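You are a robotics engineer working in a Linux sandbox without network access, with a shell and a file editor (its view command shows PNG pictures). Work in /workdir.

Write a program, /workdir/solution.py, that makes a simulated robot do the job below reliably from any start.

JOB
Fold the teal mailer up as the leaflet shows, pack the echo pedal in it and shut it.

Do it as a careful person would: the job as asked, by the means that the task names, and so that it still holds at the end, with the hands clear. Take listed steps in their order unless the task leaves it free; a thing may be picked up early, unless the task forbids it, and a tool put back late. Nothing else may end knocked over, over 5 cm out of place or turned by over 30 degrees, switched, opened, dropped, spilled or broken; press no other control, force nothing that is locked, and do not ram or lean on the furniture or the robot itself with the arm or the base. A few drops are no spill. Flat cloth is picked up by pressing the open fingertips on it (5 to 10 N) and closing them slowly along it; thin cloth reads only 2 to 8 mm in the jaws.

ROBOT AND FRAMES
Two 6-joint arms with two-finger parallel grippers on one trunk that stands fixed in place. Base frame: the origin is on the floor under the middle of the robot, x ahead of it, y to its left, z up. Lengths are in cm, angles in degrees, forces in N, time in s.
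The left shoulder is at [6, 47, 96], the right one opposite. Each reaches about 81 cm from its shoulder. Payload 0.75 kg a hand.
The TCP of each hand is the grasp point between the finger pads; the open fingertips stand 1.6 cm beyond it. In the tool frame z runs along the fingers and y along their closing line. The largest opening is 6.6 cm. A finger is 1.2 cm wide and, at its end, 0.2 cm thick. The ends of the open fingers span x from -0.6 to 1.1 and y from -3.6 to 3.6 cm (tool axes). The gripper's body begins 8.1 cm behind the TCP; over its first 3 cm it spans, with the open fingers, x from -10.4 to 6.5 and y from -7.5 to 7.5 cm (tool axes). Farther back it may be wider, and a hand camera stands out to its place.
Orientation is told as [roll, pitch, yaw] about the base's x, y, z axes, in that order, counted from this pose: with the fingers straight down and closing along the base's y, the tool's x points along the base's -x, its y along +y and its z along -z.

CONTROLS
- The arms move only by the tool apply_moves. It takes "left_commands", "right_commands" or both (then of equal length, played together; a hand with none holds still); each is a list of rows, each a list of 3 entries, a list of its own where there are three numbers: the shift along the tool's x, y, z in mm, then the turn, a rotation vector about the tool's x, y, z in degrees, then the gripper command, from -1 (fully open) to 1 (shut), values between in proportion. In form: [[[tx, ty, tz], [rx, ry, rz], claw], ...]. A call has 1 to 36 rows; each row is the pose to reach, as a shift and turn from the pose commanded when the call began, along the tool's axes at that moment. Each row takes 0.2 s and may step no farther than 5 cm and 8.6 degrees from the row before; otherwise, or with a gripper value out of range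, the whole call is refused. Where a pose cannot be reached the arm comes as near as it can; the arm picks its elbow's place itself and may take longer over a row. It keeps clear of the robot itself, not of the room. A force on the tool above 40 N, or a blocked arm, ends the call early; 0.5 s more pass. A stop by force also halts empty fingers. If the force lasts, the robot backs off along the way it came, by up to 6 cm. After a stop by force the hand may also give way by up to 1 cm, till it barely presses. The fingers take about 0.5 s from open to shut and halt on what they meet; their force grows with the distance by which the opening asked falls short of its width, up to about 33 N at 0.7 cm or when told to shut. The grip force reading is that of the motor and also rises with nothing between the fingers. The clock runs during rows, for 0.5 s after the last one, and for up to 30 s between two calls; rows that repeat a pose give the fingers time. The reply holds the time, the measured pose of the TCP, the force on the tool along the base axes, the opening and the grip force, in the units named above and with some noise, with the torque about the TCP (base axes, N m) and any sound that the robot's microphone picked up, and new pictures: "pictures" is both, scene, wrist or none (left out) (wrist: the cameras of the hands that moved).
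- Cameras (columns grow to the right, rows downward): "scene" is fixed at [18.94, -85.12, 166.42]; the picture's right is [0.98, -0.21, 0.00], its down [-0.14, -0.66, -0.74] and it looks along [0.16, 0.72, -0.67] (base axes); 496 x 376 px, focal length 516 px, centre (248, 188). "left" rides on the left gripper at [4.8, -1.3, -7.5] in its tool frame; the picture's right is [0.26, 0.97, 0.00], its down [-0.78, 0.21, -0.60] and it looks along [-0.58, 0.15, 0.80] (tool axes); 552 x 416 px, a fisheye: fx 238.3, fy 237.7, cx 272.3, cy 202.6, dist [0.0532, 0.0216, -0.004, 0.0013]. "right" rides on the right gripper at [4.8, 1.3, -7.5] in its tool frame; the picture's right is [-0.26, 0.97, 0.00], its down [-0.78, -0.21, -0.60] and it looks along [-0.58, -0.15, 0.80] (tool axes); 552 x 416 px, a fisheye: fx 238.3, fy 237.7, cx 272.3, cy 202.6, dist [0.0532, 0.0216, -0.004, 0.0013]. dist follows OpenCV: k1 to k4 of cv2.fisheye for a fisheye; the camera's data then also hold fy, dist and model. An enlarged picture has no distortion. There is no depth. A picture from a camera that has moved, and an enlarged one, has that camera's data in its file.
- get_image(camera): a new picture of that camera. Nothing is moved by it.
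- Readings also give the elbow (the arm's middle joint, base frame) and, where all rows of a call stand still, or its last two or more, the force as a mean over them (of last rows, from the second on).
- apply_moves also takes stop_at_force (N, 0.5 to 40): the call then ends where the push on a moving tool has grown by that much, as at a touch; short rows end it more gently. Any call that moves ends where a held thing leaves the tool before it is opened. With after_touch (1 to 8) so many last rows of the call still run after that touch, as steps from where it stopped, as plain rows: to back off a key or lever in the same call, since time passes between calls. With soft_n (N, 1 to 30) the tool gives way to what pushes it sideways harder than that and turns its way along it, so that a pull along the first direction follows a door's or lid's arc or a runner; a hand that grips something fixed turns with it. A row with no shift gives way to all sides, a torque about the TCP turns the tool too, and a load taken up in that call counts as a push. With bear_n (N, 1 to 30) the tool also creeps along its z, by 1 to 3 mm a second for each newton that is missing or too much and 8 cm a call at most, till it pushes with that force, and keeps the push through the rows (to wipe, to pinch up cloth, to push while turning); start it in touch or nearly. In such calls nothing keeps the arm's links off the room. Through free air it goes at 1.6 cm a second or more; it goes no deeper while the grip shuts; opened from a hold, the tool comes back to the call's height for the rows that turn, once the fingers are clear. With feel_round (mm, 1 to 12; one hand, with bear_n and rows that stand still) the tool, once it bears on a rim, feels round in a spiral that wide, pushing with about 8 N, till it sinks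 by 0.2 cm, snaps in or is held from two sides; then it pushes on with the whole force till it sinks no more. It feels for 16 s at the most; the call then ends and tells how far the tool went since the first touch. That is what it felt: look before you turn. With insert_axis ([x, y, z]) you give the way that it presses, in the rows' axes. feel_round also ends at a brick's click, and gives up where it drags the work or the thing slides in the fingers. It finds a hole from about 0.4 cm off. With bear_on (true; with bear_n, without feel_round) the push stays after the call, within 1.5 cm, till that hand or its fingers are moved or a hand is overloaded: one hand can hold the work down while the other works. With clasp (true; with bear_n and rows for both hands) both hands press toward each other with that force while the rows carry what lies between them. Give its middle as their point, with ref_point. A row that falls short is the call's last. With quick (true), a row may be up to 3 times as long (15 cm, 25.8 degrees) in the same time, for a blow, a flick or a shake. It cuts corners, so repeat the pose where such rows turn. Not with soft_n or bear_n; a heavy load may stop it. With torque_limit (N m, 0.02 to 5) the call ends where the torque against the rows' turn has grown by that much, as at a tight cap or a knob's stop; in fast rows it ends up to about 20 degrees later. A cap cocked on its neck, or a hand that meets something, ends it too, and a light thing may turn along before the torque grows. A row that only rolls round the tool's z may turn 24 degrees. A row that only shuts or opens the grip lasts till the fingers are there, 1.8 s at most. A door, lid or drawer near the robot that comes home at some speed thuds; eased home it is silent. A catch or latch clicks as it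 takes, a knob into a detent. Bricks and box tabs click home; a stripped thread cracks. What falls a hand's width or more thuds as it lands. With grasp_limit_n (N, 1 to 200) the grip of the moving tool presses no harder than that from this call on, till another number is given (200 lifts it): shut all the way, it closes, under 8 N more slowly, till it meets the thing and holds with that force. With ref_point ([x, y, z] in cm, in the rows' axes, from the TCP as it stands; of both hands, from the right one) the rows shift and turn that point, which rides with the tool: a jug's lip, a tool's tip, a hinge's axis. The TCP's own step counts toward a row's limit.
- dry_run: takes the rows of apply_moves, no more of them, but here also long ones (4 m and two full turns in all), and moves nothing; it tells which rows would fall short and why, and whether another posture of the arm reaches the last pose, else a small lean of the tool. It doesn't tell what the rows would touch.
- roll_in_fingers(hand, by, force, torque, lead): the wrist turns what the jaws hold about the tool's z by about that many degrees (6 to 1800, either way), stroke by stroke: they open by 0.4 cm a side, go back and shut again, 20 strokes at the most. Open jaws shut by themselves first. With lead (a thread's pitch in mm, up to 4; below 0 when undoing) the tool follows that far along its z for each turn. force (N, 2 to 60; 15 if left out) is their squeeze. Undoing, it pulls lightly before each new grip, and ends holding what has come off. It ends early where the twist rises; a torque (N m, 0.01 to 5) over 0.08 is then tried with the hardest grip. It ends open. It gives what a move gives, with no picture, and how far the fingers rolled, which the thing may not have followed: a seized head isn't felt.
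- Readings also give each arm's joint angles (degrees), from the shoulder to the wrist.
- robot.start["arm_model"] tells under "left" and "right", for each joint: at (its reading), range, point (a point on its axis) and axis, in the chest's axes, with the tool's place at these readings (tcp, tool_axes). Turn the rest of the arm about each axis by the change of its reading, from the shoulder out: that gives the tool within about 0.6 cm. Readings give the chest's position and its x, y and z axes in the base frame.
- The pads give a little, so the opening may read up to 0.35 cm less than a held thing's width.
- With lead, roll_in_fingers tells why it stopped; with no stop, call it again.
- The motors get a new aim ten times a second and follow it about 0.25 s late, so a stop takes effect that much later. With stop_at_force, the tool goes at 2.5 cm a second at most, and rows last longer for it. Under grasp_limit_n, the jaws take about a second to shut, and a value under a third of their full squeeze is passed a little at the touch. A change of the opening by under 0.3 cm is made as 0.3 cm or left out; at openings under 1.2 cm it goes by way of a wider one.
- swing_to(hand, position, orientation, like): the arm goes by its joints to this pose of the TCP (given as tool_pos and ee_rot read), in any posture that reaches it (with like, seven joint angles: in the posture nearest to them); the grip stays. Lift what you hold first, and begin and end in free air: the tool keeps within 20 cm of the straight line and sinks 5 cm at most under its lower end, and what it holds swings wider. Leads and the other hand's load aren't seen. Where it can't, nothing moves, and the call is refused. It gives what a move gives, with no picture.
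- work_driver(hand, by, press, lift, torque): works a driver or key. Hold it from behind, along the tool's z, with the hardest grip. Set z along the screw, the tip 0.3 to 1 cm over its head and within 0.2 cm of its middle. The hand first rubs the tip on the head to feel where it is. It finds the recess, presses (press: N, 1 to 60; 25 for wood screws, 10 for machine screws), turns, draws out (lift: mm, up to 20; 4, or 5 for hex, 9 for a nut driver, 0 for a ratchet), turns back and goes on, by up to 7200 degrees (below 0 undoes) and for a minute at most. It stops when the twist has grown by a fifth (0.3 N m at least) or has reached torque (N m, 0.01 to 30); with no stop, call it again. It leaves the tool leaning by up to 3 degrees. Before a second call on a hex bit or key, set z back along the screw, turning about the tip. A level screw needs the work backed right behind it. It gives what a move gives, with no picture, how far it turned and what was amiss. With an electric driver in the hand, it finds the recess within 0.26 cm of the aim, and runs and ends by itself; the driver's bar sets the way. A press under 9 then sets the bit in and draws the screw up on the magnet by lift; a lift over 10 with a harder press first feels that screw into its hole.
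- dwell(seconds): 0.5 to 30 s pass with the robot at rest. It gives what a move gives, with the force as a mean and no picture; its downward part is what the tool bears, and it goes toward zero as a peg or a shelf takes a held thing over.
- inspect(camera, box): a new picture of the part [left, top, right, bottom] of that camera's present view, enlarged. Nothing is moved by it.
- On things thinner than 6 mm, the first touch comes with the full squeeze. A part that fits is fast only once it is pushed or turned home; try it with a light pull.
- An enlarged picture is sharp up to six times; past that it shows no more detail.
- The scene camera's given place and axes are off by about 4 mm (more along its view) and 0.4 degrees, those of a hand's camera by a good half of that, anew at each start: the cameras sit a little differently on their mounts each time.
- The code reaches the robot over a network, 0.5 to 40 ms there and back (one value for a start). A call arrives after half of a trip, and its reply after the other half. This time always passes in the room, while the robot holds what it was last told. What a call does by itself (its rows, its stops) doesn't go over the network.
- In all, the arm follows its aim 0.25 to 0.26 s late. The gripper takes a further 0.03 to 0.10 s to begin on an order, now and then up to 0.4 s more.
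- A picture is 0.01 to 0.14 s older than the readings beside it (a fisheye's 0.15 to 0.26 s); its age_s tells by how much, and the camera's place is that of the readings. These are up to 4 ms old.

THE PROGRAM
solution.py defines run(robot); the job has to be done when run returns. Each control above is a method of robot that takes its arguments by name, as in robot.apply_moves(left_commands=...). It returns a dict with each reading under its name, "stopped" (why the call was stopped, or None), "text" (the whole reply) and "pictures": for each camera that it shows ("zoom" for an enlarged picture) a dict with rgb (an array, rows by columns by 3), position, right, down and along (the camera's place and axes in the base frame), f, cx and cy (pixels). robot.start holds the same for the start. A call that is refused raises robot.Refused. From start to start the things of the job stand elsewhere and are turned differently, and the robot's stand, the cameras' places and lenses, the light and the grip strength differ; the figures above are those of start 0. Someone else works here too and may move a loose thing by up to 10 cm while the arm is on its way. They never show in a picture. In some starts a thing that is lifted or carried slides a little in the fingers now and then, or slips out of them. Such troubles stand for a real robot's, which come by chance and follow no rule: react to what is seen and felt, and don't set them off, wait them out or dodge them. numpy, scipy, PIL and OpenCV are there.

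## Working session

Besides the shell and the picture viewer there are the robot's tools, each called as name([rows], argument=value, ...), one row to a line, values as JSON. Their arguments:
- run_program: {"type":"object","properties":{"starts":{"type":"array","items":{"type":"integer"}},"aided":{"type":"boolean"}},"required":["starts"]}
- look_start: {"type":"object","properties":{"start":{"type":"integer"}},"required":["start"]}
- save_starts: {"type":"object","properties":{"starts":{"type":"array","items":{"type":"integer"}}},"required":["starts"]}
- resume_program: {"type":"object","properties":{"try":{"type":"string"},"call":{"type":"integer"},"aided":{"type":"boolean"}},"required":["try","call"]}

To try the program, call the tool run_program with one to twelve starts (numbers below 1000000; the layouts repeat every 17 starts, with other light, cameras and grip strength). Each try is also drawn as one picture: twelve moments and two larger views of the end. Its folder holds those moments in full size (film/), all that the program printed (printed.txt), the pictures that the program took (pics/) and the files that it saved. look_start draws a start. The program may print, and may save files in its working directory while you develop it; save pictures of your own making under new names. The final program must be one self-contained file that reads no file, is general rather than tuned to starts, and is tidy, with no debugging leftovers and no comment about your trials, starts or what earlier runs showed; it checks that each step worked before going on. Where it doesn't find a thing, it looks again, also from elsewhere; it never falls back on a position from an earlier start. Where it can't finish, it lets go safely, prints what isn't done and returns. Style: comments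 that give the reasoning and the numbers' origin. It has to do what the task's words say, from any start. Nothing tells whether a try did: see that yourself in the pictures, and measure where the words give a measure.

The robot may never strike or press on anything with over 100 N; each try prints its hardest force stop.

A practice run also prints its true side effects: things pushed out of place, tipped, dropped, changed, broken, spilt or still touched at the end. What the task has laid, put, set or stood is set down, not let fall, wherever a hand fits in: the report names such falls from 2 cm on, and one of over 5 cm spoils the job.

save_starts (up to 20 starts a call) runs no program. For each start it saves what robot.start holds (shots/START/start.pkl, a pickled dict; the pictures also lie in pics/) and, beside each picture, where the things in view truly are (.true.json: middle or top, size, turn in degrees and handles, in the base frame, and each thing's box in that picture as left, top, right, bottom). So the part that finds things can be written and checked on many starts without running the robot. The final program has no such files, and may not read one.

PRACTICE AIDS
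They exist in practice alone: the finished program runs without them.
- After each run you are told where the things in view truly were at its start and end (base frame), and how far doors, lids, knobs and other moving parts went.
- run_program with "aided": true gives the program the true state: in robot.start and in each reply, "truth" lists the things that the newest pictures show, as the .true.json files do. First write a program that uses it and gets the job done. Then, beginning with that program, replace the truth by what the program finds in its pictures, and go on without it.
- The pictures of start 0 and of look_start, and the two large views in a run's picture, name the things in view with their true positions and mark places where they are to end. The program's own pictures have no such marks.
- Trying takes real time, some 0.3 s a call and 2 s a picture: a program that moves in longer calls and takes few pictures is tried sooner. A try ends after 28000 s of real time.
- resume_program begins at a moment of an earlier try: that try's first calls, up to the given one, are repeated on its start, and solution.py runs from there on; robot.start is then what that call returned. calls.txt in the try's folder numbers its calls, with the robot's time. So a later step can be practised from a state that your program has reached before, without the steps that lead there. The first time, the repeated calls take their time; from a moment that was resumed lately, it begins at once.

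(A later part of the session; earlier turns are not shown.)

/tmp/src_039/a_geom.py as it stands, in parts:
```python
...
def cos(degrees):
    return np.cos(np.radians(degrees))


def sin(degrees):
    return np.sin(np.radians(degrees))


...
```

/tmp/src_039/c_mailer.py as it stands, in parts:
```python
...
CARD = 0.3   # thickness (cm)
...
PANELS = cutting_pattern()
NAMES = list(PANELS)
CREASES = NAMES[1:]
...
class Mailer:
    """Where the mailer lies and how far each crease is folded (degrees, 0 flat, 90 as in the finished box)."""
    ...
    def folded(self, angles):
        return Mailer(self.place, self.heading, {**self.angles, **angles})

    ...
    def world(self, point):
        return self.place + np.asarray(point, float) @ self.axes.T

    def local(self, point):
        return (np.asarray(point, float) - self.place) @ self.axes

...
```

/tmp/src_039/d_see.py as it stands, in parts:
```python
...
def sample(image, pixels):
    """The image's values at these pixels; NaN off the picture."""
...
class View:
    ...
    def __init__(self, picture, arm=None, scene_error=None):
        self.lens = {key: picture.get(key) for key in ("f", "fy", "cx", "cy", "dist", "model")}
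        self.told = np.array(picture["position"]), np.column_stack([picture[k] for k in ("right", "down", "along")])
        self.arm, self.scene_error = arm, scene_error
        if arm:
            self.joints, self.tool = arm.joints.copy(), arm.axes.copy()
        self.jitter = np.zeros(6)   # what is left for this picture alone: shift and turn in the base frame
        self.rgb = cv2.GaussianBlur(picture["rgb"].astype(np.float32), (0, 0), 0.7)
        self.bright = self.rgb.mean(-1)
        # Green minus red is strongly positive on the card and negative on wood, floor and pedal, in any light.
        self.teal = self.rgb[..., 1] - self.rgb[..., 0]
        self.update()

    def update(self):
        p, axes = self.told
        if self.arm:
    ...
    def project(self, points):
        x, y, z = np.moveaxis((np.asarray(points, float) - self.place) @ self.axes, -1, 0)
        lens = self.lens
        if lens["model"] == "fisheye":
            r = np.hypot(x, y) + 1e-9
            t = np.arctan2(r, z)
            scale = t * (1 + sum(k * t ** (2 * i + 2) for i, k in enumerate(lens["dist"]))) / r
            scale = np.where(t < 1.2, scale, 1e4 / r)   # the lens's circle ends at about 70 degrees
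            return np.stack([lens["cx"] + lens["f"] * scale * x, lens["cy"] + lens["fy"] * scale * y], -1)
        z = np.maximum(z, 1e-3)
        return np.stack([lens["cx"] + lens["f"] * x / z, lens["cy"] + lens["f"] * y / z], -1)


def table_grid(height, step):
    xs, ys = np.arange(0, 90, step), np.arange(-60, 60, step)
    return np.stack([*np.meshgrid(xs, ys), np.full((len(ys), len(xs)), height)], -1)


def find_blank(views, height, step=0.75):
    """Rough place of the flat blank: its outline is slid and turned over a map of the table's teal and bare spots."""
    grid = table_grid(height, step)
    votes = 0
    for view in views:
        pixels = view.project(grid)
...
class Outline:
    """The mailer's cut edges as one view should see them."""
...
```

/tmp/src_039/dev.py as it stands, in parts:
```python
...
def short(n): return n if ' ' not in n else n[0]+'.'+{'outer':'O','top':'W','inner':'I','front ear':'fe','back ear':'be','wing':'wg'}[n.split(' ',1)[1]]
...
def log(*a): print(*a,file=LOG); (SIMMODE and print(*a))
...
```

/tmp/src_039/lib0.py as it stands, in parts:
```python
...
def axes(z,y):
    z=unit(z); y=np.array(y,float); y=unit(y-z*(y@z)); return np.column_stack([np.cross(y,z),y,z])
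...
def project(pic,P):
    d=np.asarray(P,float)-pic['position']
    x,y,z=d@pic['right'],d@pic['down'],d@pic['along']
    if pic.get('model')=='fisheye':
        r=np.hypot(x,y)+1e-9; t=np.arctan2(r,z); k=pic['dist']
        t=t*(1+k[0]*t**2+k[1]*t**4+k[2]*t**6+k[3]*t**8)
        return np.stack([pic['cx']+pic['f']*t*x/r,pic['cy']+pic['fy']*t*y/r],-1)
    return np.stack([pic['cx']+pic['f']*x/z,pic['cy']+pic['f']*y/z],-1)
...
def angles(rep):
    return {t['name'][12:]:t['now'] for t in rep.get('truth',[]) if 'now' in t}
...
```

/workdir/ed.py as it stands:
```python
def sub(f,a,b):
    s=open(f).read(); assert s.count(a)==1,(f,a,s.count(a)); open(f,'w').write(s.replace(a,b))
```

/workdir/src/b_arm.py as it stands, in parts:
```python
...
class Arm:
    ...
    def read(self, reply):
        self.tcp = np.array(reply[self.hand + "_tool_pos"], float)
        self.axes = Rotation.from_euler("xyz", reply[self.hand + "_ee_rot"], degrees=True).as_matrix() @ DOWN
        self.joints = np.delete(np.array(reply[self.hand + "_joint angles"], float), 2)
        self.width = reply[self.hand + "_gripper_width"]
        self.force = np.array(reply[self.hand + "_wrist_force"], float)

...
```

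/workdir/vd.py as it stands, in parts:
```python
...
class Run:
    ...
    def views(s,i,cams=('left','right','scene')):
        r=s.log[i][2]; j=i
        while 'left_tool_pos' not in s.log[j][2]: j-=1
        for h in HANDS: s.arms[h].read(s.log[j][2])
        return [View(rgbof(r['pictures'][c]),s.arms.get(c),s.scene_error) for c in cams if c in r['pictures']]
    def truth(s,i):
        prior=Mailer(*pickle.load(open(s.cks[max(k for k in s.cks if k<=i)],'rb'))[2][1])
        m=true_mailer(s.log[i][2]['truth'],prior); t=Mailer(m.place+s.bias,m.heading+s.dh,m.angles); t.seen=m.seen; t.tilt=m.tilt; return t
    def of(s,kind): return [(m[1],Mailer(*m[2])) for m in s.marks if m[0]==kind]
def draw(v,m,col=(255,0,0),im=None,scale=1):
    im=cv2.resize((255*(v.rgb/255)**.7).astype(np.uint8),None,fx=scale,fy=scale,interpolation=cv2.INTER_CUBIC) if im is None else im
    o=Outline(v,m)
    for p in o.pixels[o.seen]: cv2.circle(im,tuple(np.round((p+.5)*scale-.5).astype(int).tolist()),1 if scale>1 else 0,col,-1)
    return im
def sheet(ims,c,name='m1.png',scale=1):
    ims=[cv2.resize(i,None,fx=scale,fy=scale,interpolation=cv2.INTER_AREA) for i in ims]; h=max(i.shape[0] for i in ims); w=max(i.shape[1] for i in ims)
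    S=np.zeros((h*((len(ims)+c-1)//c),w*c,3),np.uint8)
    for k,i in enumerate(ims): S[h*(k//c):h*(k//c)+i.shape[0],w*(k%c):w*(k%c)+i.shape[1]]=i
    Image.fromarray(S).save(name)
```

View /workdir/m1.png

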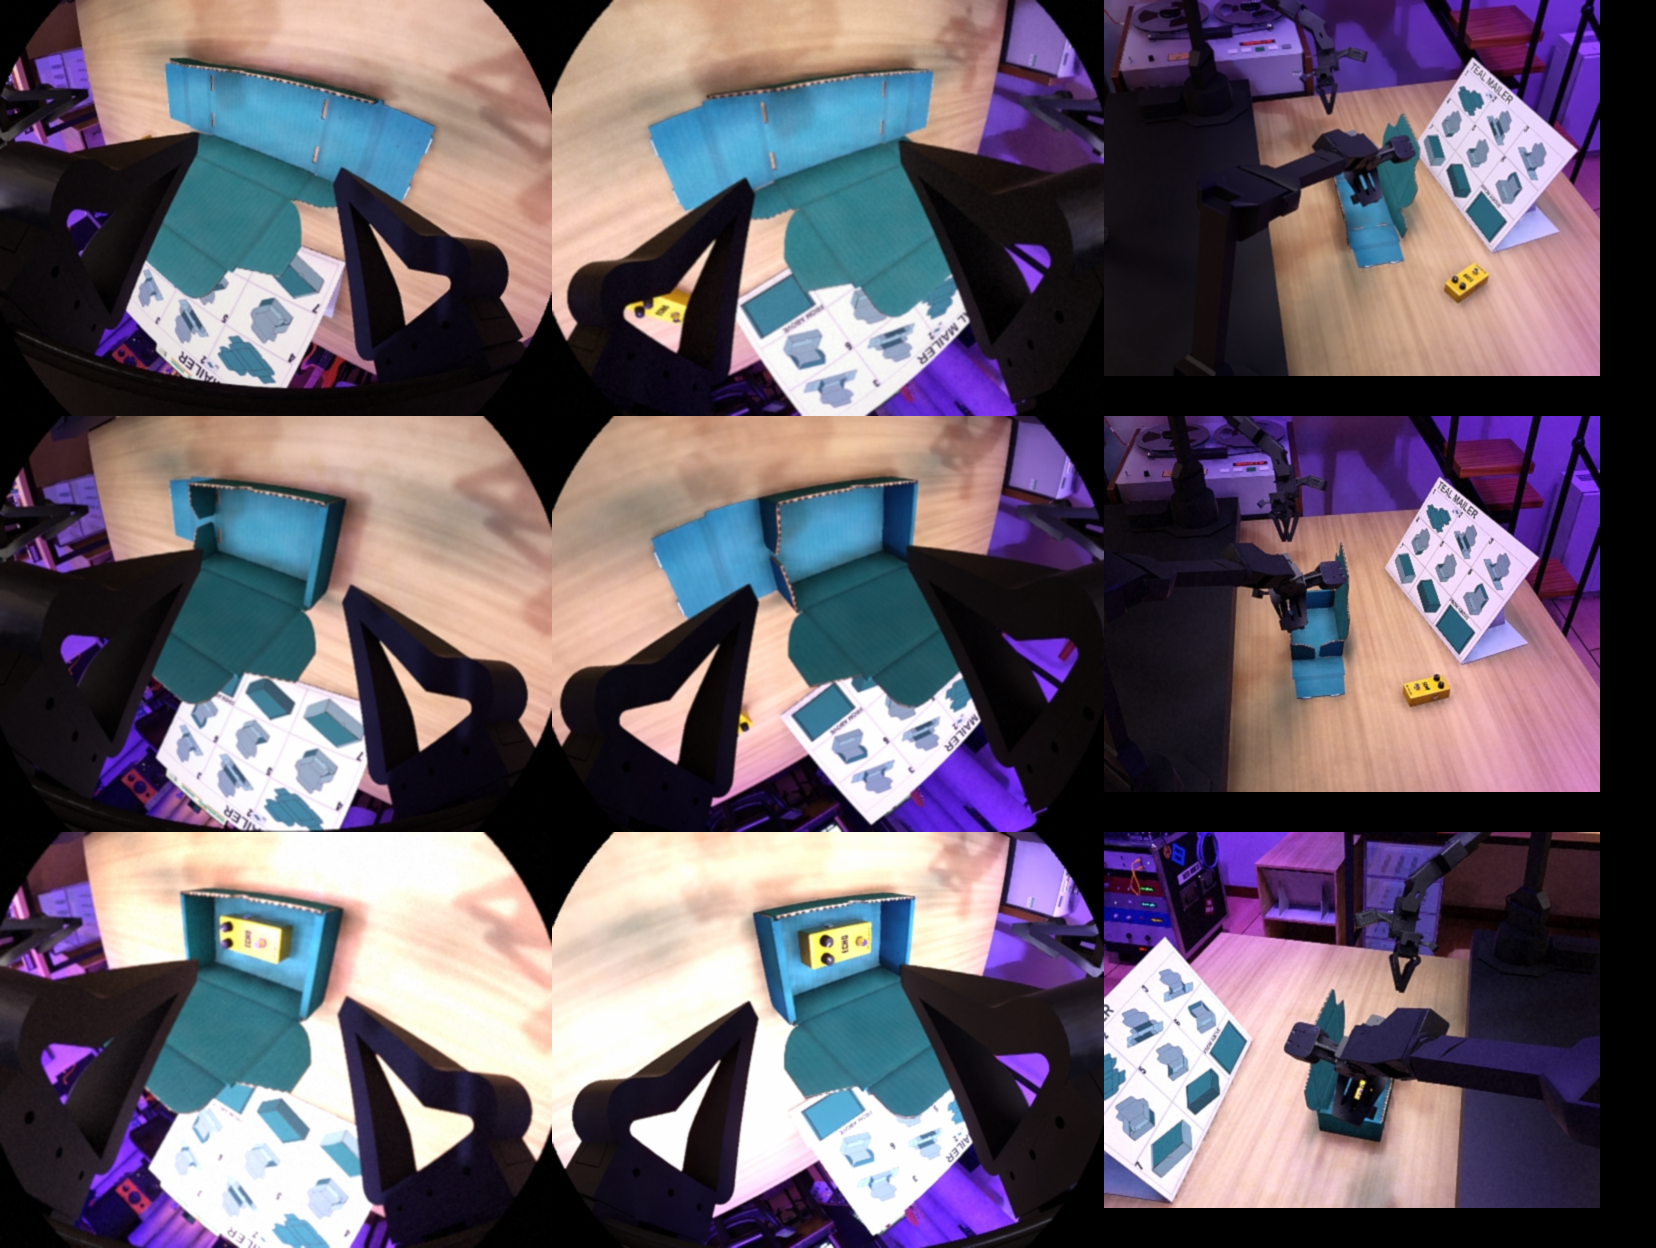

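View /workdir/m2.png

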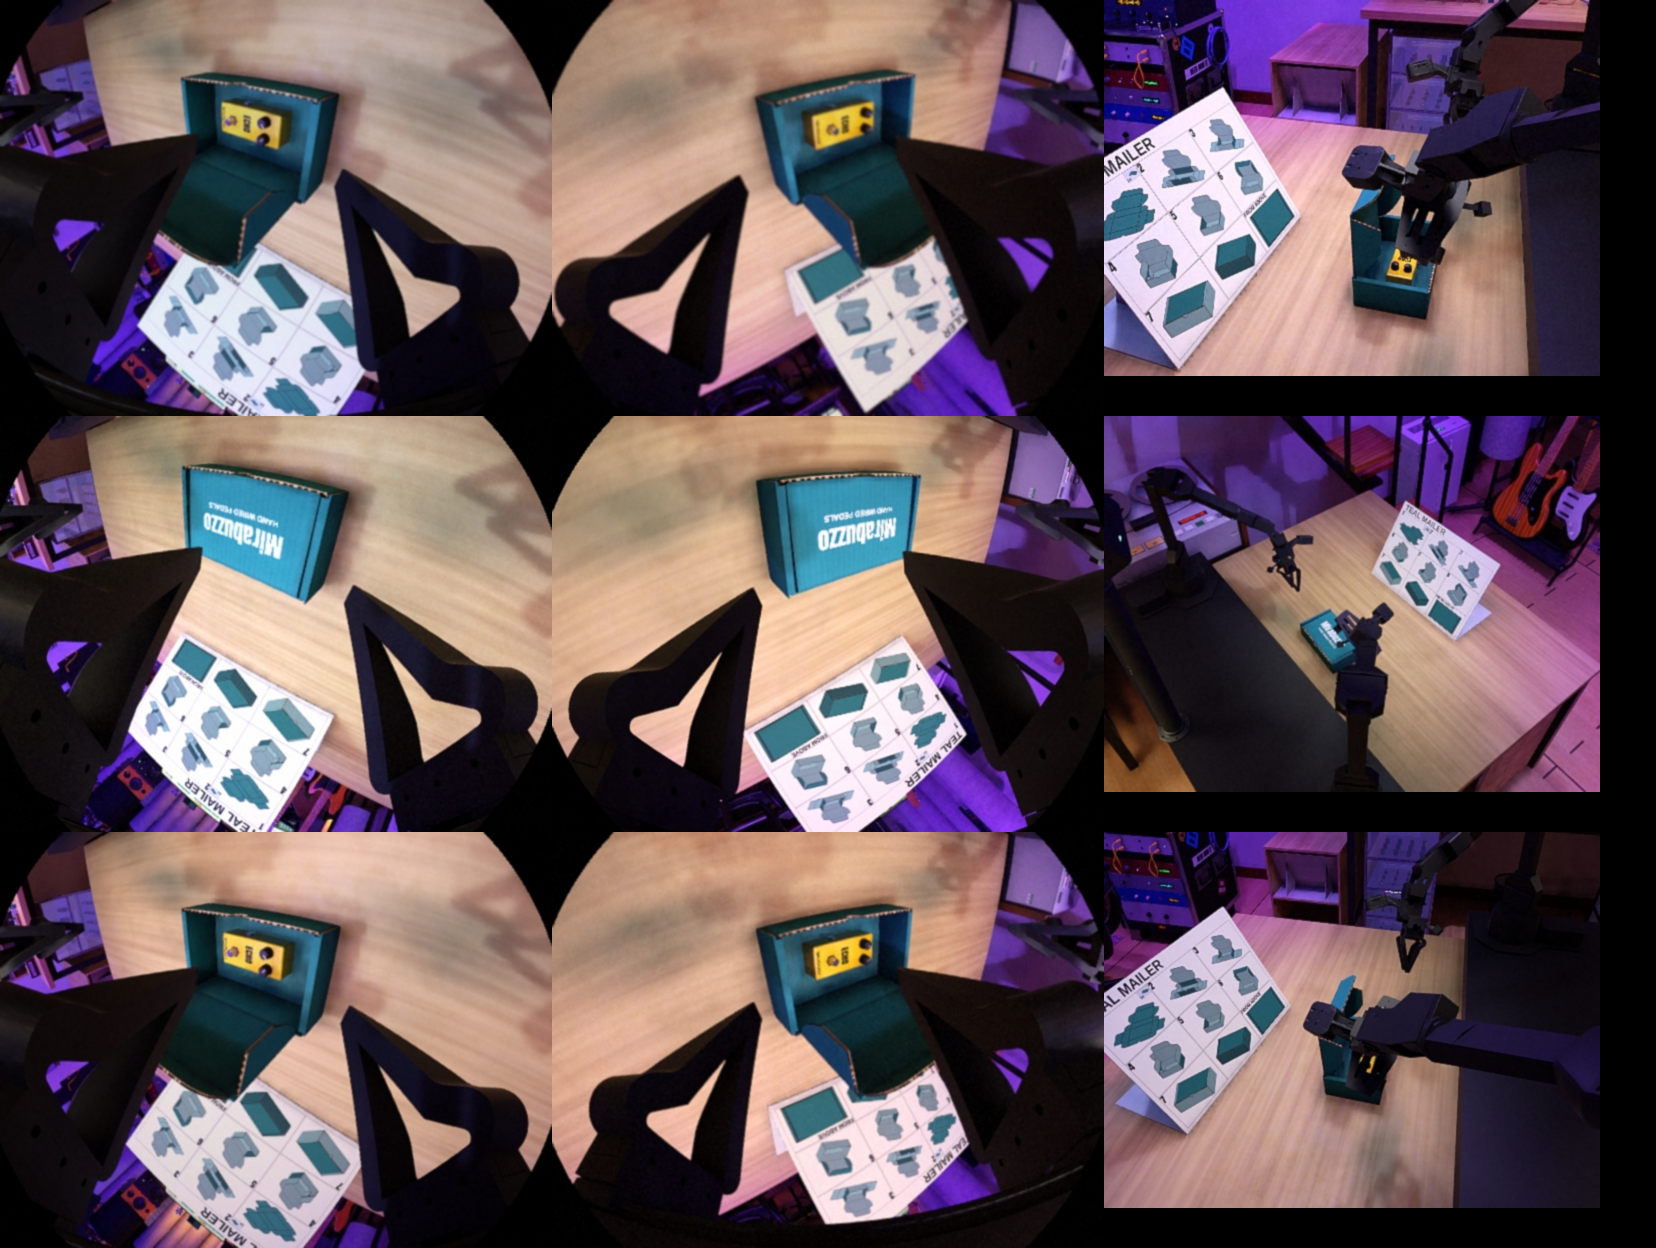

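```bash
cd /workdir && python3 - <<'E'
from ed import sub
D='src/d_see.py'
sub(D,'''        return np.stack([lens["cx"] + lens["f"] * x / z, lens["cy"] + lens["f"] * y / z], -1)

''','''        return np.stack([lens["cx"] + lens["f"] * x / z, lens["cy"] + lens["f"] * y / z], -1)

    def rays(self, pixels):
        lens = self.lens
        flat = (pixels - (lens["cx"], lens["cy"])) / (lens["f"], lens["fy"] or lens["f"])
        r = np.linalg.norm(flat, axis=1, keepdims=True) + 1e-9
        t = np.arctan(r)
        if lens["model"] == "fisheye":
            for _ in range(12):
                t = r / (1 + sum(k * t ** (2 * i + 2) for i, k in enumerate(lens["dist"])))
        return np.hstack([np.sin(t) * flat / r, np.cos(t)]) @ self.axes.T

''')
sub(D,'''        self.teal = self.rgb[..., 1] - self.rgb[..., 0]
''','''        self.teal = self.rgb[..., 1] - self.rgb[..., 0]
        tint = self.teal / (self.bright + 15)
        self.yellow = (self.rgb[..., :2].min(-1) - self.rgb[..., 2]) / (self.bright + 15) > 0.5
        self.card, self.bare = tint > 0.22, (tint < 0.08) & (self.bright > 65) & ~self.yellow
''')
open('src/d_sef.py','w').write('''

def pattern_map(scale):
    """The flat blank as a raster of panel numbers (-1 beside it), with its middle at the base's middle."""
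    raster = np.full((60 * scale, 60 * scale), -1, np.int16)
    for k, panel in enumerate(PANELS.values()):
        cv2.fillPoly(raster, [np.round(16 * ((panel.outline + 30) * scale - 0.5)).astype(np.int32)], k, shift=4)
    return raster


PATTERN = pattern_map(20)


class Comparison:
    """How badly a guess at the mailer explains the pictures' pixels.

    Teal has to lie within its outline and the bright table outside, and each face has to show one shade.
    Dark pixels (arms, floor) and yellow ones (the pedal) tell nothing.
    """

    def __init__(self, views, step):
        parts = []
        for number, view in enumerate(views):
            gap = step if view.arm else (step + 1) // 2
            near = cv2.blur(view.card.astype(np.float32), (12 * step + 1,) * 2 if False else (61, 61)) > 0.02
            rows, columns = gap * np.array(np.nonzero((near & (view.card | view.bare))[::gap, ::gap]))
            count = len(rows)
            parts.append((np.full(count, number), view.rays(np.column_stack([columns, rows])), view.card[rows, columns],
                          np.log(view.rgb[rows, columns, 1:] + 8)))
        self.view, rays, self.card, self.shade = (np.concatenate(part) for part in zip(*parts))
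        self.rays, self.eyes = rays.T.astype(np.float32), np.array([view.place for view in views])
        self.known = {}

    def depth(self, k, turn, shift):
        """How far along each ray panel k is met, or infinity."""
        key = k, turn.tobytes(), shift.tobytes()
        if key not in self.known:
            if len(self.known) > 300:
                self.known.clear()
            eye = ((self.eyes - shift) @ turn).T.astype(np.float32)[:, self.view]
            ray = turn.T.astype(np.float32) @ self.rays
            depth = (np.where(eye[2] > 0, np.float32(CARD), np.float32(0)) - eye[2]) / (ray[2] + 1e-9)
            column, row = np.clip((eye[:2] + depth * ray[:2] + 30) * 20, 0, len(PATTERN) - 1).astype(np.intp)
            self.known[key] = np.where((PATTERN[row, column] == k) & (depth > 0), depth, np.inf)
        return self.known[key]

    def __call__(self, mailer):
        frames = mailer.frames()
        depths = np.array([self.depth(k, *frames[name]) for k, name in enumerate(NAMES)])
        covered = depths.min(0) < np.inf
        both = covered & self.card
        face, shade = depths[:, both].argmin(0) + len(NAMES) * self.view[both], self.shade[both]
        mean = np.column_stack([np.bincount(face, channel) for channel in shade.T]) / (np.bincount(face)[:, None] + 1e-9)
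        uneven = np.minimum(abs(shade - mean[face]).sum(1), 0.7).sum()
        return ((covered != self.card).sum() + uneven) / max(self.card.sum(), 1)


def slide(compare, mailer, steps):
    """Walk the mailer's place and heading downhill, by ever smaller steps (cm; a turn moves its corners as far)."""
    best = compare(mailer)
    for step in steps:
        moved = True
        while moved:
            moved = False
            for way in np.vstack([np.eye(3), -np.eye(3)]) * step:
                guess = Mailer(mailer.place + (*way[:2], 0), mailer.heading + 4 * way[2], mailer.angles)
                cost = compare(guess)
                if cost < best:
                    mailer, best, moved = guess, cost, True
    return mailer


def bend(compare, mailer, expected, options):
    """The best of these sets of crease angles. What the pictures hardly tell stays as it was expected."""
    def cost(guess):
        return compare(guess) + 0.003 * sum(min(abs(guess.angles[n] - expected.angles[n]) / 20, 1) for n in CREASES)
    return min([mailer] + [mailer.folded(angles) for angles in options], key=cost)


def estimate(views, expected, before):
    rough, fine = Comparison(views, 8), Comparison(views, 4)
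    mailer = min((slide(rough, expected.folded(m.angles), (2, 1, 0.5)) for m in (expected, before)), key=rough)
    for compare, wide in ((rough, True), (fine, True), (fine, False)):
        for name in CREASES:
            if "top" in name or "inner" in name:
                continue
            if "outer" in name:
                hand = name.split()[0]
                parts = [name, hand + " top", hand + " inner"]
                if wide:
                    options = [(a, b / 2, b / 2) for a in range(0, 91, 15) for b in range(0, 181, 30)]
                    mailer = bend(compare, mailer, expected, [dict(zip(parts, o)) for o in options])
                continue
            if wide:
                mailer = bend(compare, mailer, expected, [{name: a} for a in range(0, 121, 10)])
            mailer = bend(compare, mailer, expected, [{name: mailer.angles[name] + a} for a in (-6, -4, -2, 2, 4, 6)])
        mailer = slide(compare, mailer, (0.5, 0.25) if compare is rough else (0.2, 0.1))
    mailer.cost = fine(mailer)
    return mailer
''')
E
cat > t7.py <<'E'
from vd import *
def diff(m,t,tol=4):
    d=t.local(m.place)
    return f"d[{d[0]:.2f} {d[1]:.2f} {m.heading-t.heading:.1f}] "+' '.join(f"{short(n)}{m.angles[n]:.0f}/{t.angles[n]:.0f}{'' if n in t.seen else '?'}" for n in CREASES if abs(m.angles[n]-t.angles[n])>tol)
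if __name__=='__main__':
  for st in sys.argv[1:]:
    R=Run(f'runs/039_start{st}'); before=None
    for i,e in R.of('look'):
        t=R.truth(i); V=R.views(i); t0=time.time()
        m=estimate(V,e,before or e); before=t
        print(st,i,f'{time.time()-t0:.1f}s c{m.cost:.3f}/{Comparison(V,4)(t):.3f}',diff(m,t),flush=True)
E
python3 t7.py 8 > /tmp/a.txt & python3 t7.py 11; wait; cat /tmp/a.txt
```

```text
11 17 3.6s c0.246/0.246 d[-0.01 -0.03 0.1] 
11 43 3.5s c0.292/0.292 d[-0.07 0.01 -0.1] l.wg-4/0 r.wg-4/0
11 51 3.6s c0.258/0.256 d[0.13 0.12 0.4] 
11 77 3.4s c0.306/0.306 d[0.02 0.02 -0.3] r.fe-2/-6
11 85 3.3s c0.313/0.324 d[0.21 0.04 0.4] front104/84
11 108 3.1s c0.326/0.332 d[-0.01 0.01 -0.1] r.fe122/-6 r.wg-6/0
11 131 3.0s c0.335/0.337 d[0.00 -0.01 -0.0] 
11 139 3.4s c0.311/0.311 d[0.06 -0.01 -0.0] 
11 173 2.6s c0.407/0.406 d[-0.14 -0.10 1.1] l.fe85/90?
11 202 2.5s c0.429/0.430 d[0.13 0.00 -0.1] 
11 217 2.4s c0.467/0.470 d[0.10 -0.10 0.0] 
11 230 2.4s c0.494/0.496 d[0.20 0.02 1.2] 
11 243 2.4s c0.503/0.508 d[0.14 -0.05 0.8] 
11 253 2.4s c0.591/0.615 d[0.03 -0.01 0.9] lid-5/2 flap134/53 l.be96/90?
11 259 2.5s c0.588/0.615 d[0.06 0.05 0.7] flap132/53 l.be98/90?
11 278 2.2s c0.575/0.583 d[0.23 -0.04 0.7] 
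8 17 3.3s c0.225/0.227 d[0.04 0.08 0.2] 
8 43 3.4s c0.282/0.282 d[0.04 0.10 0.1] 
8 51 3.1s c0.216/0.221 d[0.18 -0.05 0.4] 
8 77 2.9s c0.273/0.287 d[0.29 -0.02 0.0] r.fe2/-6
8 85 3.2s c0.278/0.304 d[0.81 -0.21 1.0] front112/84
8 108 2.7s c0.289/0.299 d[0.21 -0.06 0.4] 
8 131 2.9s c0.296/0.306 d[0.15 -0.12 0.4] 
8 139 2.6s c0.303/0.309 d[0.19 -0.05 0.5] 
8 173 2.5s c0.376/0.386 d[0.46 -0.00 -0.5] 
8 202 2.3s c0.404/0.410 d[0.17 -0.02 0.2] r.W90/86 r.be86/90?
8 217 2.4s c0.469/0.479 d[0.14 -0.01 0.2] 
8 230 2.4s c0.501/0.510 d[0.18 -0.09 1.0] 
8 243 2.3s c0.532/0.544 d[0.27 -0.08 1.0] 
8 253 2.2s c0.611/0.645 d[0.23 -0.11 0.1] flap126/53 l.be100/90?
8 259 2.3s c0.617/0.643 d[0.22 -0.02 0.8] flap132/53 l.be98/90?
8 278 1.9s c0.600/0.609 d[0.17 0.14 0.7] 
```

```bash
cd /workdir && cat > t8.py <<'E'
from vd import *
def crop(v,m,pad=25):
    o=Outline(v,m); p=o.pixels[(abs(o.pixels-250)<300).all(1)]; a=np.maximum(p.min(0)-pad,0).astype(int); b=(p.max(0)+pad).astype(int); return a,b
def show(v,m,scale=2,w=420,h=440,c=None):
    c=v.project(m.world((2,0,5))) if c is None else c
    im=draw(v,m,scale=scale); x,y=(np.clip(c*scale-(w/2,h/2),0,None)).astype(int); return im[y:y+h,x:x+w]
if __name__=='__main__':
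  ims=[]
  for st,i in ((11,259),(8,85)):
    R=Run(f'runs/039_start{st}'); t=R.truth(i); V=R.views(i)
    for v in V[:2]:
        ims.append(show(v,t,w=520,h=520))
        c=v.project(t.world((2,0,5))); k=np.zeros(v.rgb.shape,np.uint8)+60; k[v.card]=(0,160,160); k[v.bare]=(230,200,160); k[v.yellow]=(255,255,0)
        k=cv2.resize(k,None,fx=2,fy=2,interpolation=cv2.INTER_NEAREST); x,y=(np.clip(c*2-260,0,None)).astype(int); ims.append(k[y:y+520,x:x+520])
  sheet(ims,4,'m1.png',.85)
E
python3 t8.py
```

```text
(no output)
```

View /workdir/m1.png

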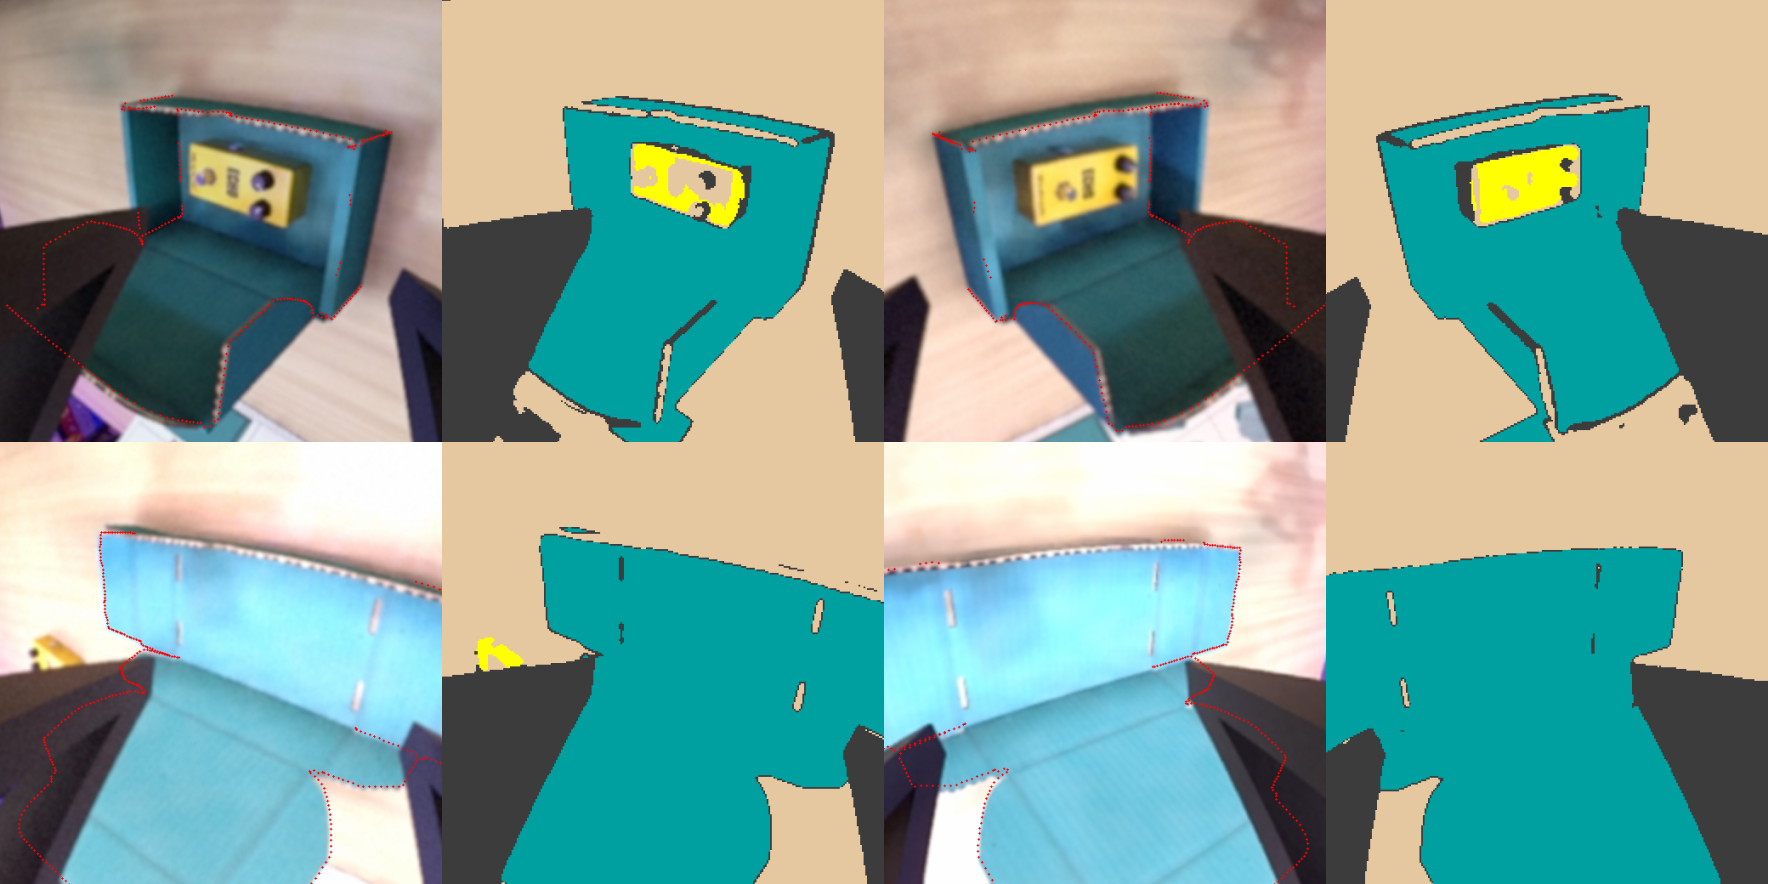

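```bash
cd /workdir && python3 - <<'E'
from ed import sub
D='src/d_see.py'
sub(D,'''        self.card, self.bare = tint > 0.22, (tint < 0.08) & (self.bright > 65) & ~self.yellow
''','''        self.card, self.bare = tint > 0.22, (tint < 0.08) & (self.bright > 65) & ~self.yellow
        # A cut edge is tan: between two teal faces it shows as a thin line that is less teal than both.
        around = cv2.morphologyEx(tint, cv2.MORPH_CLOSE, cv2.getStructuringElement(cv2.MORPH_ELLIPSE, (9, 9)))
        self.line = (around > 0.22) & (tint < 0.6 * around)
        self.card &= ~self.line
''')
s=open('src/d_sef.py').read()
a=s.index('    def __init__(self, views, step):'); b=s.index('def slide')
s=s[:a]+'''    def __init__(self, views, step):
        parts = []
        for number, view in enumerate(views):
            card = view.card.astype(np.float32)
            gap = step if view.arm else step // 2
            picked = np.zeros(card.shape, bool)
            picked[::gap, ::gap] = cv2.blur(card, (61, 61))[::gap, ::gap] > 0.02
            border = abs(cv2.blur(card, (5, 5)) - 0.5) < 0.45
            picked[::gap // 2, ::gap // 2] |= border[::gap // 2, ::gap // 2]
            pedal = cv2.dilate(cv2.morphologyEx(view.yellow.astype(np.uint8), cv2.MORPH_CLOSE, np.ones((21, 21))), np.ones((7, 7)))
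            rows, columns = np.nonzero(picked & (view.card | view.bare | view.line) & (pedal == 0))
            kind = np.where(view.card, 0, np.where(view.line, 1, 2))[rows, columns]
            parts.append((np.full(len(rows), number), view.rays(np.column_stack([columns, rows])), kind,
                          np.log(view.rgb[rows, columns, 1:] + 8)))
        self.view, rays, self.kind, self.shade = (np.concatenate(part) for part in zip(*parts))
        self.rays, self.eyes = rays.T.astype(np.float32), np.array([view.place for view in views])
        self.known = {}

    def meet(self, k, turn, shift):
        """How far along each ray it meets panel k (or infinity), and whether at a cut edge."""
        key = k, turn.tobytes(), shift.tobytes()
        if key not in self.known:
            if len(self.known) > 300:
                self.known.clear()
            eye = ((self.eyes - shift) @ turn).T.astype(np.float32)[:, self.view]
            ray = turn.T.astype(np.float32) @ self.rays
            faces = (np.float32([[0], [CARD]]) - eye[2]) / (ray[2] + 1e-9)
            near, far = faces.min(0), faces.max(0)
            outline = PANELS[NAMES[k]].outline.astype(np.float32)
            size, middle = np.ptp(outline, axis=0)[:, None], (outline.min(0) + outline.max(0))[:, None] / 2
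            closest = ((middle - eye[:2]) * ray[:2] / size ** 2).sum(0) / (((ray[:2] / size) ** 2).sum(0) + 1e-9)
            depths = np.array([near, np.clip(closest, near, far), far])
            column, row = np.clip((eye[:2, None] + depths * ray[:2, None] + 30) * 20, 0, len(PATTERN) - 1).astype(np.intp)
            depths[(PATTERN[row, column] != k) | (depths < 0)] = np.inf
            self.known[key] = depths.min(0), depths[0] == np.inf
        return self.known[key]

    def __call__(self, mailer):
        frames = mailer.frames()
        depths, edges = map(np.array, zip(*(self.meet(k, *frames[name]) for k, name in enumerate(NAMES))))
        first, each = depths.argmin(0), np.arange(len(self.kind))
        drawn = np.where(depths[first, each] == np.inf, 2, edges[first, each])
        both = (drawn == 0) & (self.kind == 0)
        face, shade = first[both] + len(NAMES) * self.view[both], self.shade[both]
        mean = np.column_stack([np.bincount(face, channel) for channel in shade.T]) / (np.bincount(face)[:, None] + 1e-9)
        uneven = np.minimum(abs(shade - mean[face]).sum(1), 0.7).sum()
        return (MISMATCH[drawn, self.kind].sum() + UNEVEN * uneven) / max((self.kind == 0).sum(), 1)


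'''+s[b:]
s=s.replace('PATTERN = pattern_map(20)\n','PATTERN = pattern_map(20)\nMISMATCH = np.array([[0, 1.5, 1], [0.4, 0, 0.1], [1, 1.5, 0]])\nUNEVEN = 0.3\n')
open('src/d_sef.py','w').write(s)
E
python3 t7.py 8 > /tmp/a.txt & python3 t7.py 11; wait; cat /tmp/a.txt
```

```text
11 17 11.4s c0.318/0.319 d[-0.01 -0.03 0.1] 
11 43 10.8s c0.351/0.347 d[0.03 0.01 0.1] r.be-2/-6
11 51 9.3s c0.316/0.319 d[0.10 0.02 0.2] 
11 77 8.7s c0.393/0.391 d[-0.08 -0.00 -0.1] 
11 85 8.4s c0.387/0.387 d[0.21 0.04 0.4] r.be-0/-6
11 108 7.6s c0.386/0.393 d[-0.01 0.01 -0.1] 
11 131 7.9s c0.386/0.391 d[0.00 -0.01 -0.0] 
11 139 9.0s c0.371/0.368 d[0.06 -0.01 -0.0] 
11 173 7.7s c0.450/0.452 d[0.15 0.00 0.1] l.fe85/90? l.be86/90?
11 202 6.9s c0.472/0.469 d[-0.12 0.05 0.3] r.fe85/90?
11 217 4.8s c0.486/0.491 d[0.00 0.00 0.0] 
11 230 5.0s c0.510/0.514 d[0.10 0.02 0.4] 
11 243 5.0s c0.522/0.530 d[0.04 -0.05 0.2] 
11 253 6.3s c0.572/0.582 d[0.03 -0.01 0.5] 
11 259 6.3s c0.571/0.580 d[0.01 0.05 0.3] 
11 278 4.7s c0.649/0.662 d[-0.17 -0.06 0.7] 
8 17 7.3s c0.323/0.327 d[0.04 0.08 0.2] 
8 43 8.3s c0.349/0.354 d[0.05 0.00 0.1] 
8 51 8.3s c0.302/0.312 d[0.24 -0.09 0.6] 
8 77 6.8s c0.374/0.391 d[0.31 -0.12 0.4] r.fe0/-6
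8 85 7.5s c0.387/0.386 d[0.96 -0.21 1.2] front92/84 l.be8/3? r.wg10/0
8 108 6.3s c0.358/0.366 d[0.46 -0.04 1.0] r.be2/-5
8 131 7.0s c0.357/0.376 d[0.15 -0.12 0.4] 
8 139 6.5s c0.372/0.389 d[0.18 0.05 0.5] 
8 173 5.8s c0.450/0.480 d[0.36 -0.10 -0.1] l.fe86/90? l.be86/90?
8 202 5.6s c0.477/0.480 d[0.02 -0.02 -0.2] flap6/-0 r.W90/86 r.be86/90?
8 217 5.6s c0.479/0.500 d[0.14 -0.01 0.2] 
8 230 5.5s c0.522/0.541 d[0.23 -0.14 0.4] 
8 243 5.0s c0.526/0.557 d[0.27 -0.18 1.0] l.wg86/91
8 253 4.9s c0.588/0.583 d[-0.12 0.04 1.1] 
8 259 4.4s c0.580/0.588 d[-0.03 -0.12 0.4] l.wg85/91
8 278 4.3s c0.652/0.683 d[0.16 0.19 0.3] lid116/91 l.wg95/91 r.W90/86
```

```bash
cd /workdir && cat > t9.py <<'E'
from vd import *
def costmap(V,m):
    C=Comparison(V,4); fr=m.frames()
    depths,edges=map(np.array,zip(*(C.meet(k,*fr[n]) for k,n in enumerate(NAMES)))); first,each=depths.argmin(0),np.arange(len(C.kind))
    drawn=np.where(depths[first,each]==np.inf,2,edges[first,each]); out=[]
    print(np.array([[((drawn==a)&(C.kind==b)).sum() for b in range(3)] for a in range(3)]).tolist())
    col={(0,1):(255,0,255),(0,2):(255,0,0),(1,0):(0,0,255),(1,1):(0,255,0),(1,2):(0,255,0),(2,0):(255,255,0),(2,1):(255,128,0)}
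    for n,v in enumerate(V):
        sc=2 if v.arm else 3
        im=cv2.resize((200*(v.rgb/255)**.6).astype(np.uint8),None,fx=sc,fy=sc); px=v.project(v.place+C.rays.T[C.view==n])
        for p,a,b in zip(px,drawn[C.view==n],C.kind[C.view==n]):
            if (a,b) in col: cv2.circle(im,tuple(np.round((p+.5)*sc-.5).astype(int).tolist()),1,col[a,b],-1)
        x,y=np.clip(v.project(m.world((2,0,5)))*sc-280,0,None).astype(int); out.append(im[y:y+560,x:x+560])
    return out
if __name__=='__main__':
    ims=[]
    for a in sys.argv[1:]:
        st,i=a.split(':'); R=Run(glob.glob(f'runs/{st}')[0] if '_' in st else f'runs/039_start{st}'); i=int(i); ims+=costmap(R.views(i),R.truth(i))
    sheet(ims,3,'m1.png')
E
python3 t9.py 8:85 8:243
```

```text
[[9500, 442, 536], [100, 28, 298], [2592, 162, 10782]]
[[5255, 411, 638], [248, 209, 203], [2605, 87, 10960]]
```

View /workdir/m1.png

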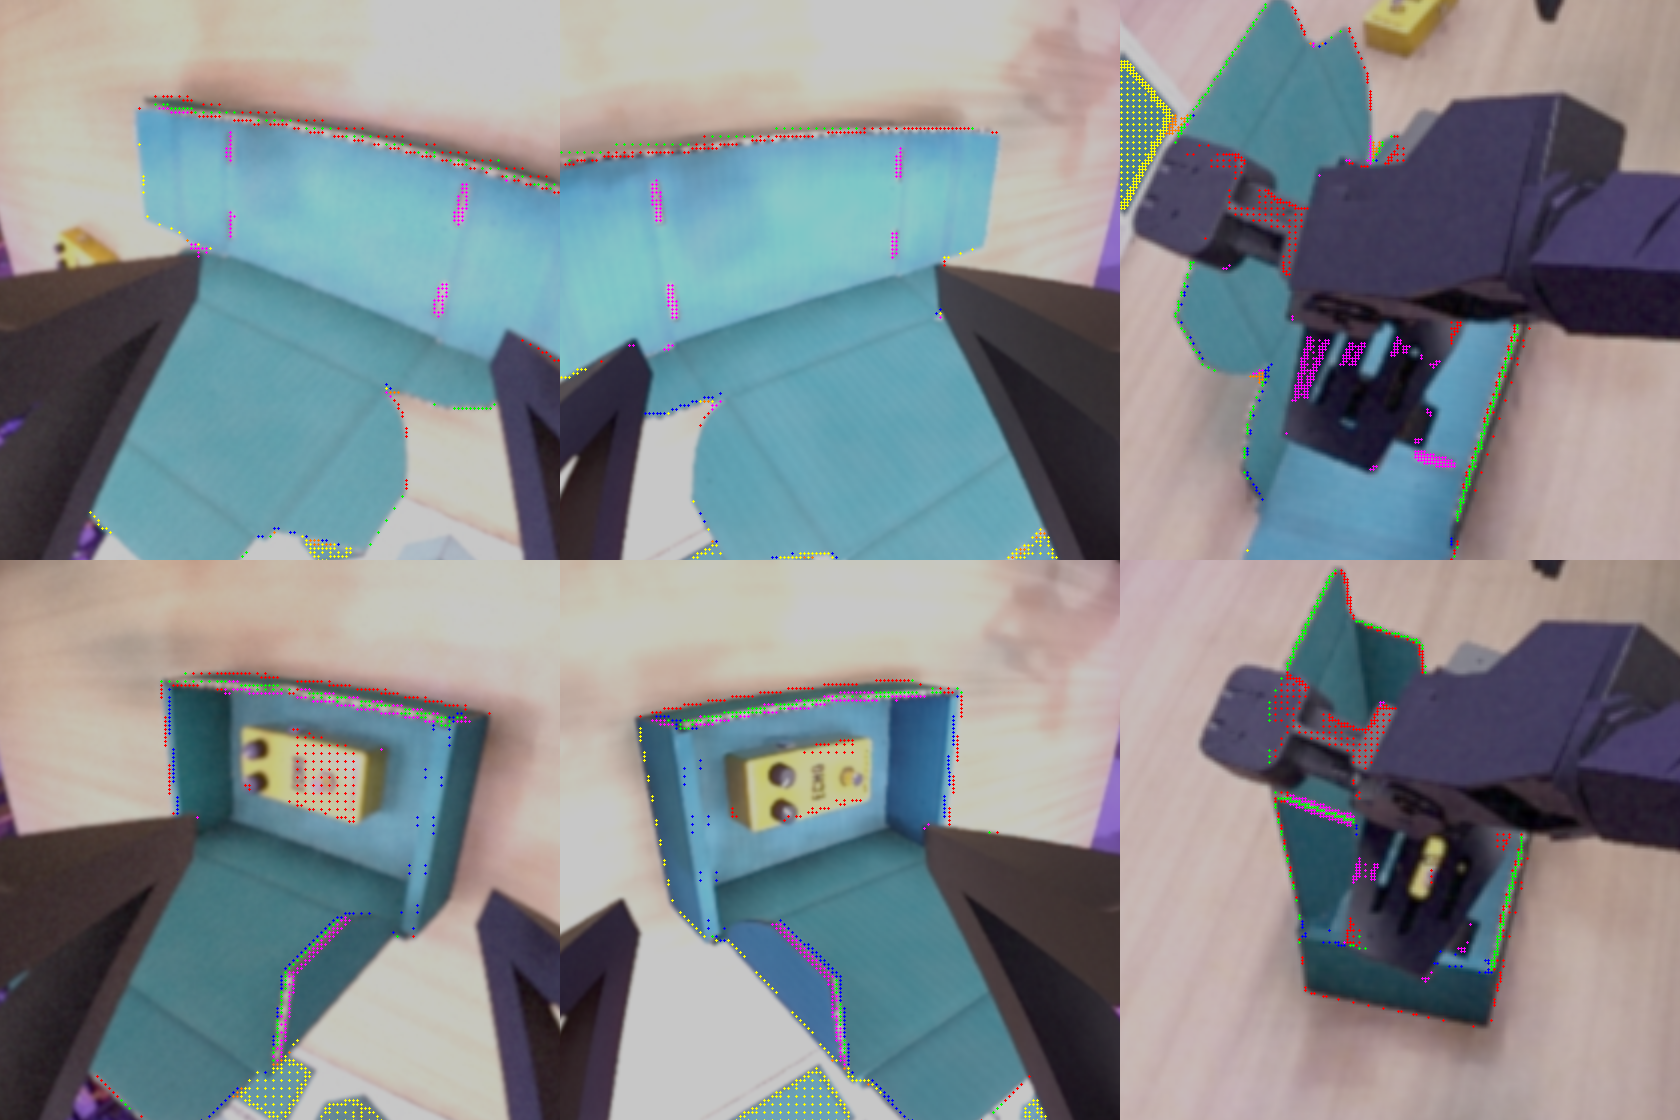

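```bash
cd /workdir && cat > t10.py <<'E'
from vd import *
R=Run('runs/039_start0'); i,e=R.of('look')[0]; t=R.truth(i); V=R.views(i); ims=[]
for v in V[:2]:
    U,W=np.meshgrid(np.arange(-7,7,.025),np.arange(-11,11,.025),indexing='ij')
    im=np.nan_to_num(sample(v.rgb,v.project(t.world(np.stack([U,W,0*U+.25],-1)))))
    tint=(im[...,1]-im[...,0])/(im.mean(-1)+15); n,lab,st,c=cv2.connectedComponentsWithStats(((tint<.6*np.median(tint))&(abs(U)<5)&(abs(W)>8)&(abs(W)<10.5)).astype(np.uint8))
    for s_ in st[1:]:
        if s_[4]>100: print('u %.2f..%.2f v %.2f..%.2f'%(-7+s_[1]*.025,-7+(s_[1]+s_[3])*.025,-11+s_[0]*.025,-11+(s_[0]+s_[2])*.025))
E
python3 t10.py
```

```text
u -4.47..-1.85 v -9.45..-8.45
u -4.47..-1.85 v 8.98..9.70
u 1.70..4.40 v 8.90..9.75
u 1.88..4.25 v -9.40..-8.55
u -4.45..-1.75 v -9.53..-8.70
u -4.32..-1.77 v 8.90..9.88
u 1.78..4.48 v -9.57..-8.75
u 1.95..4.50 v 8.83..9.85
```

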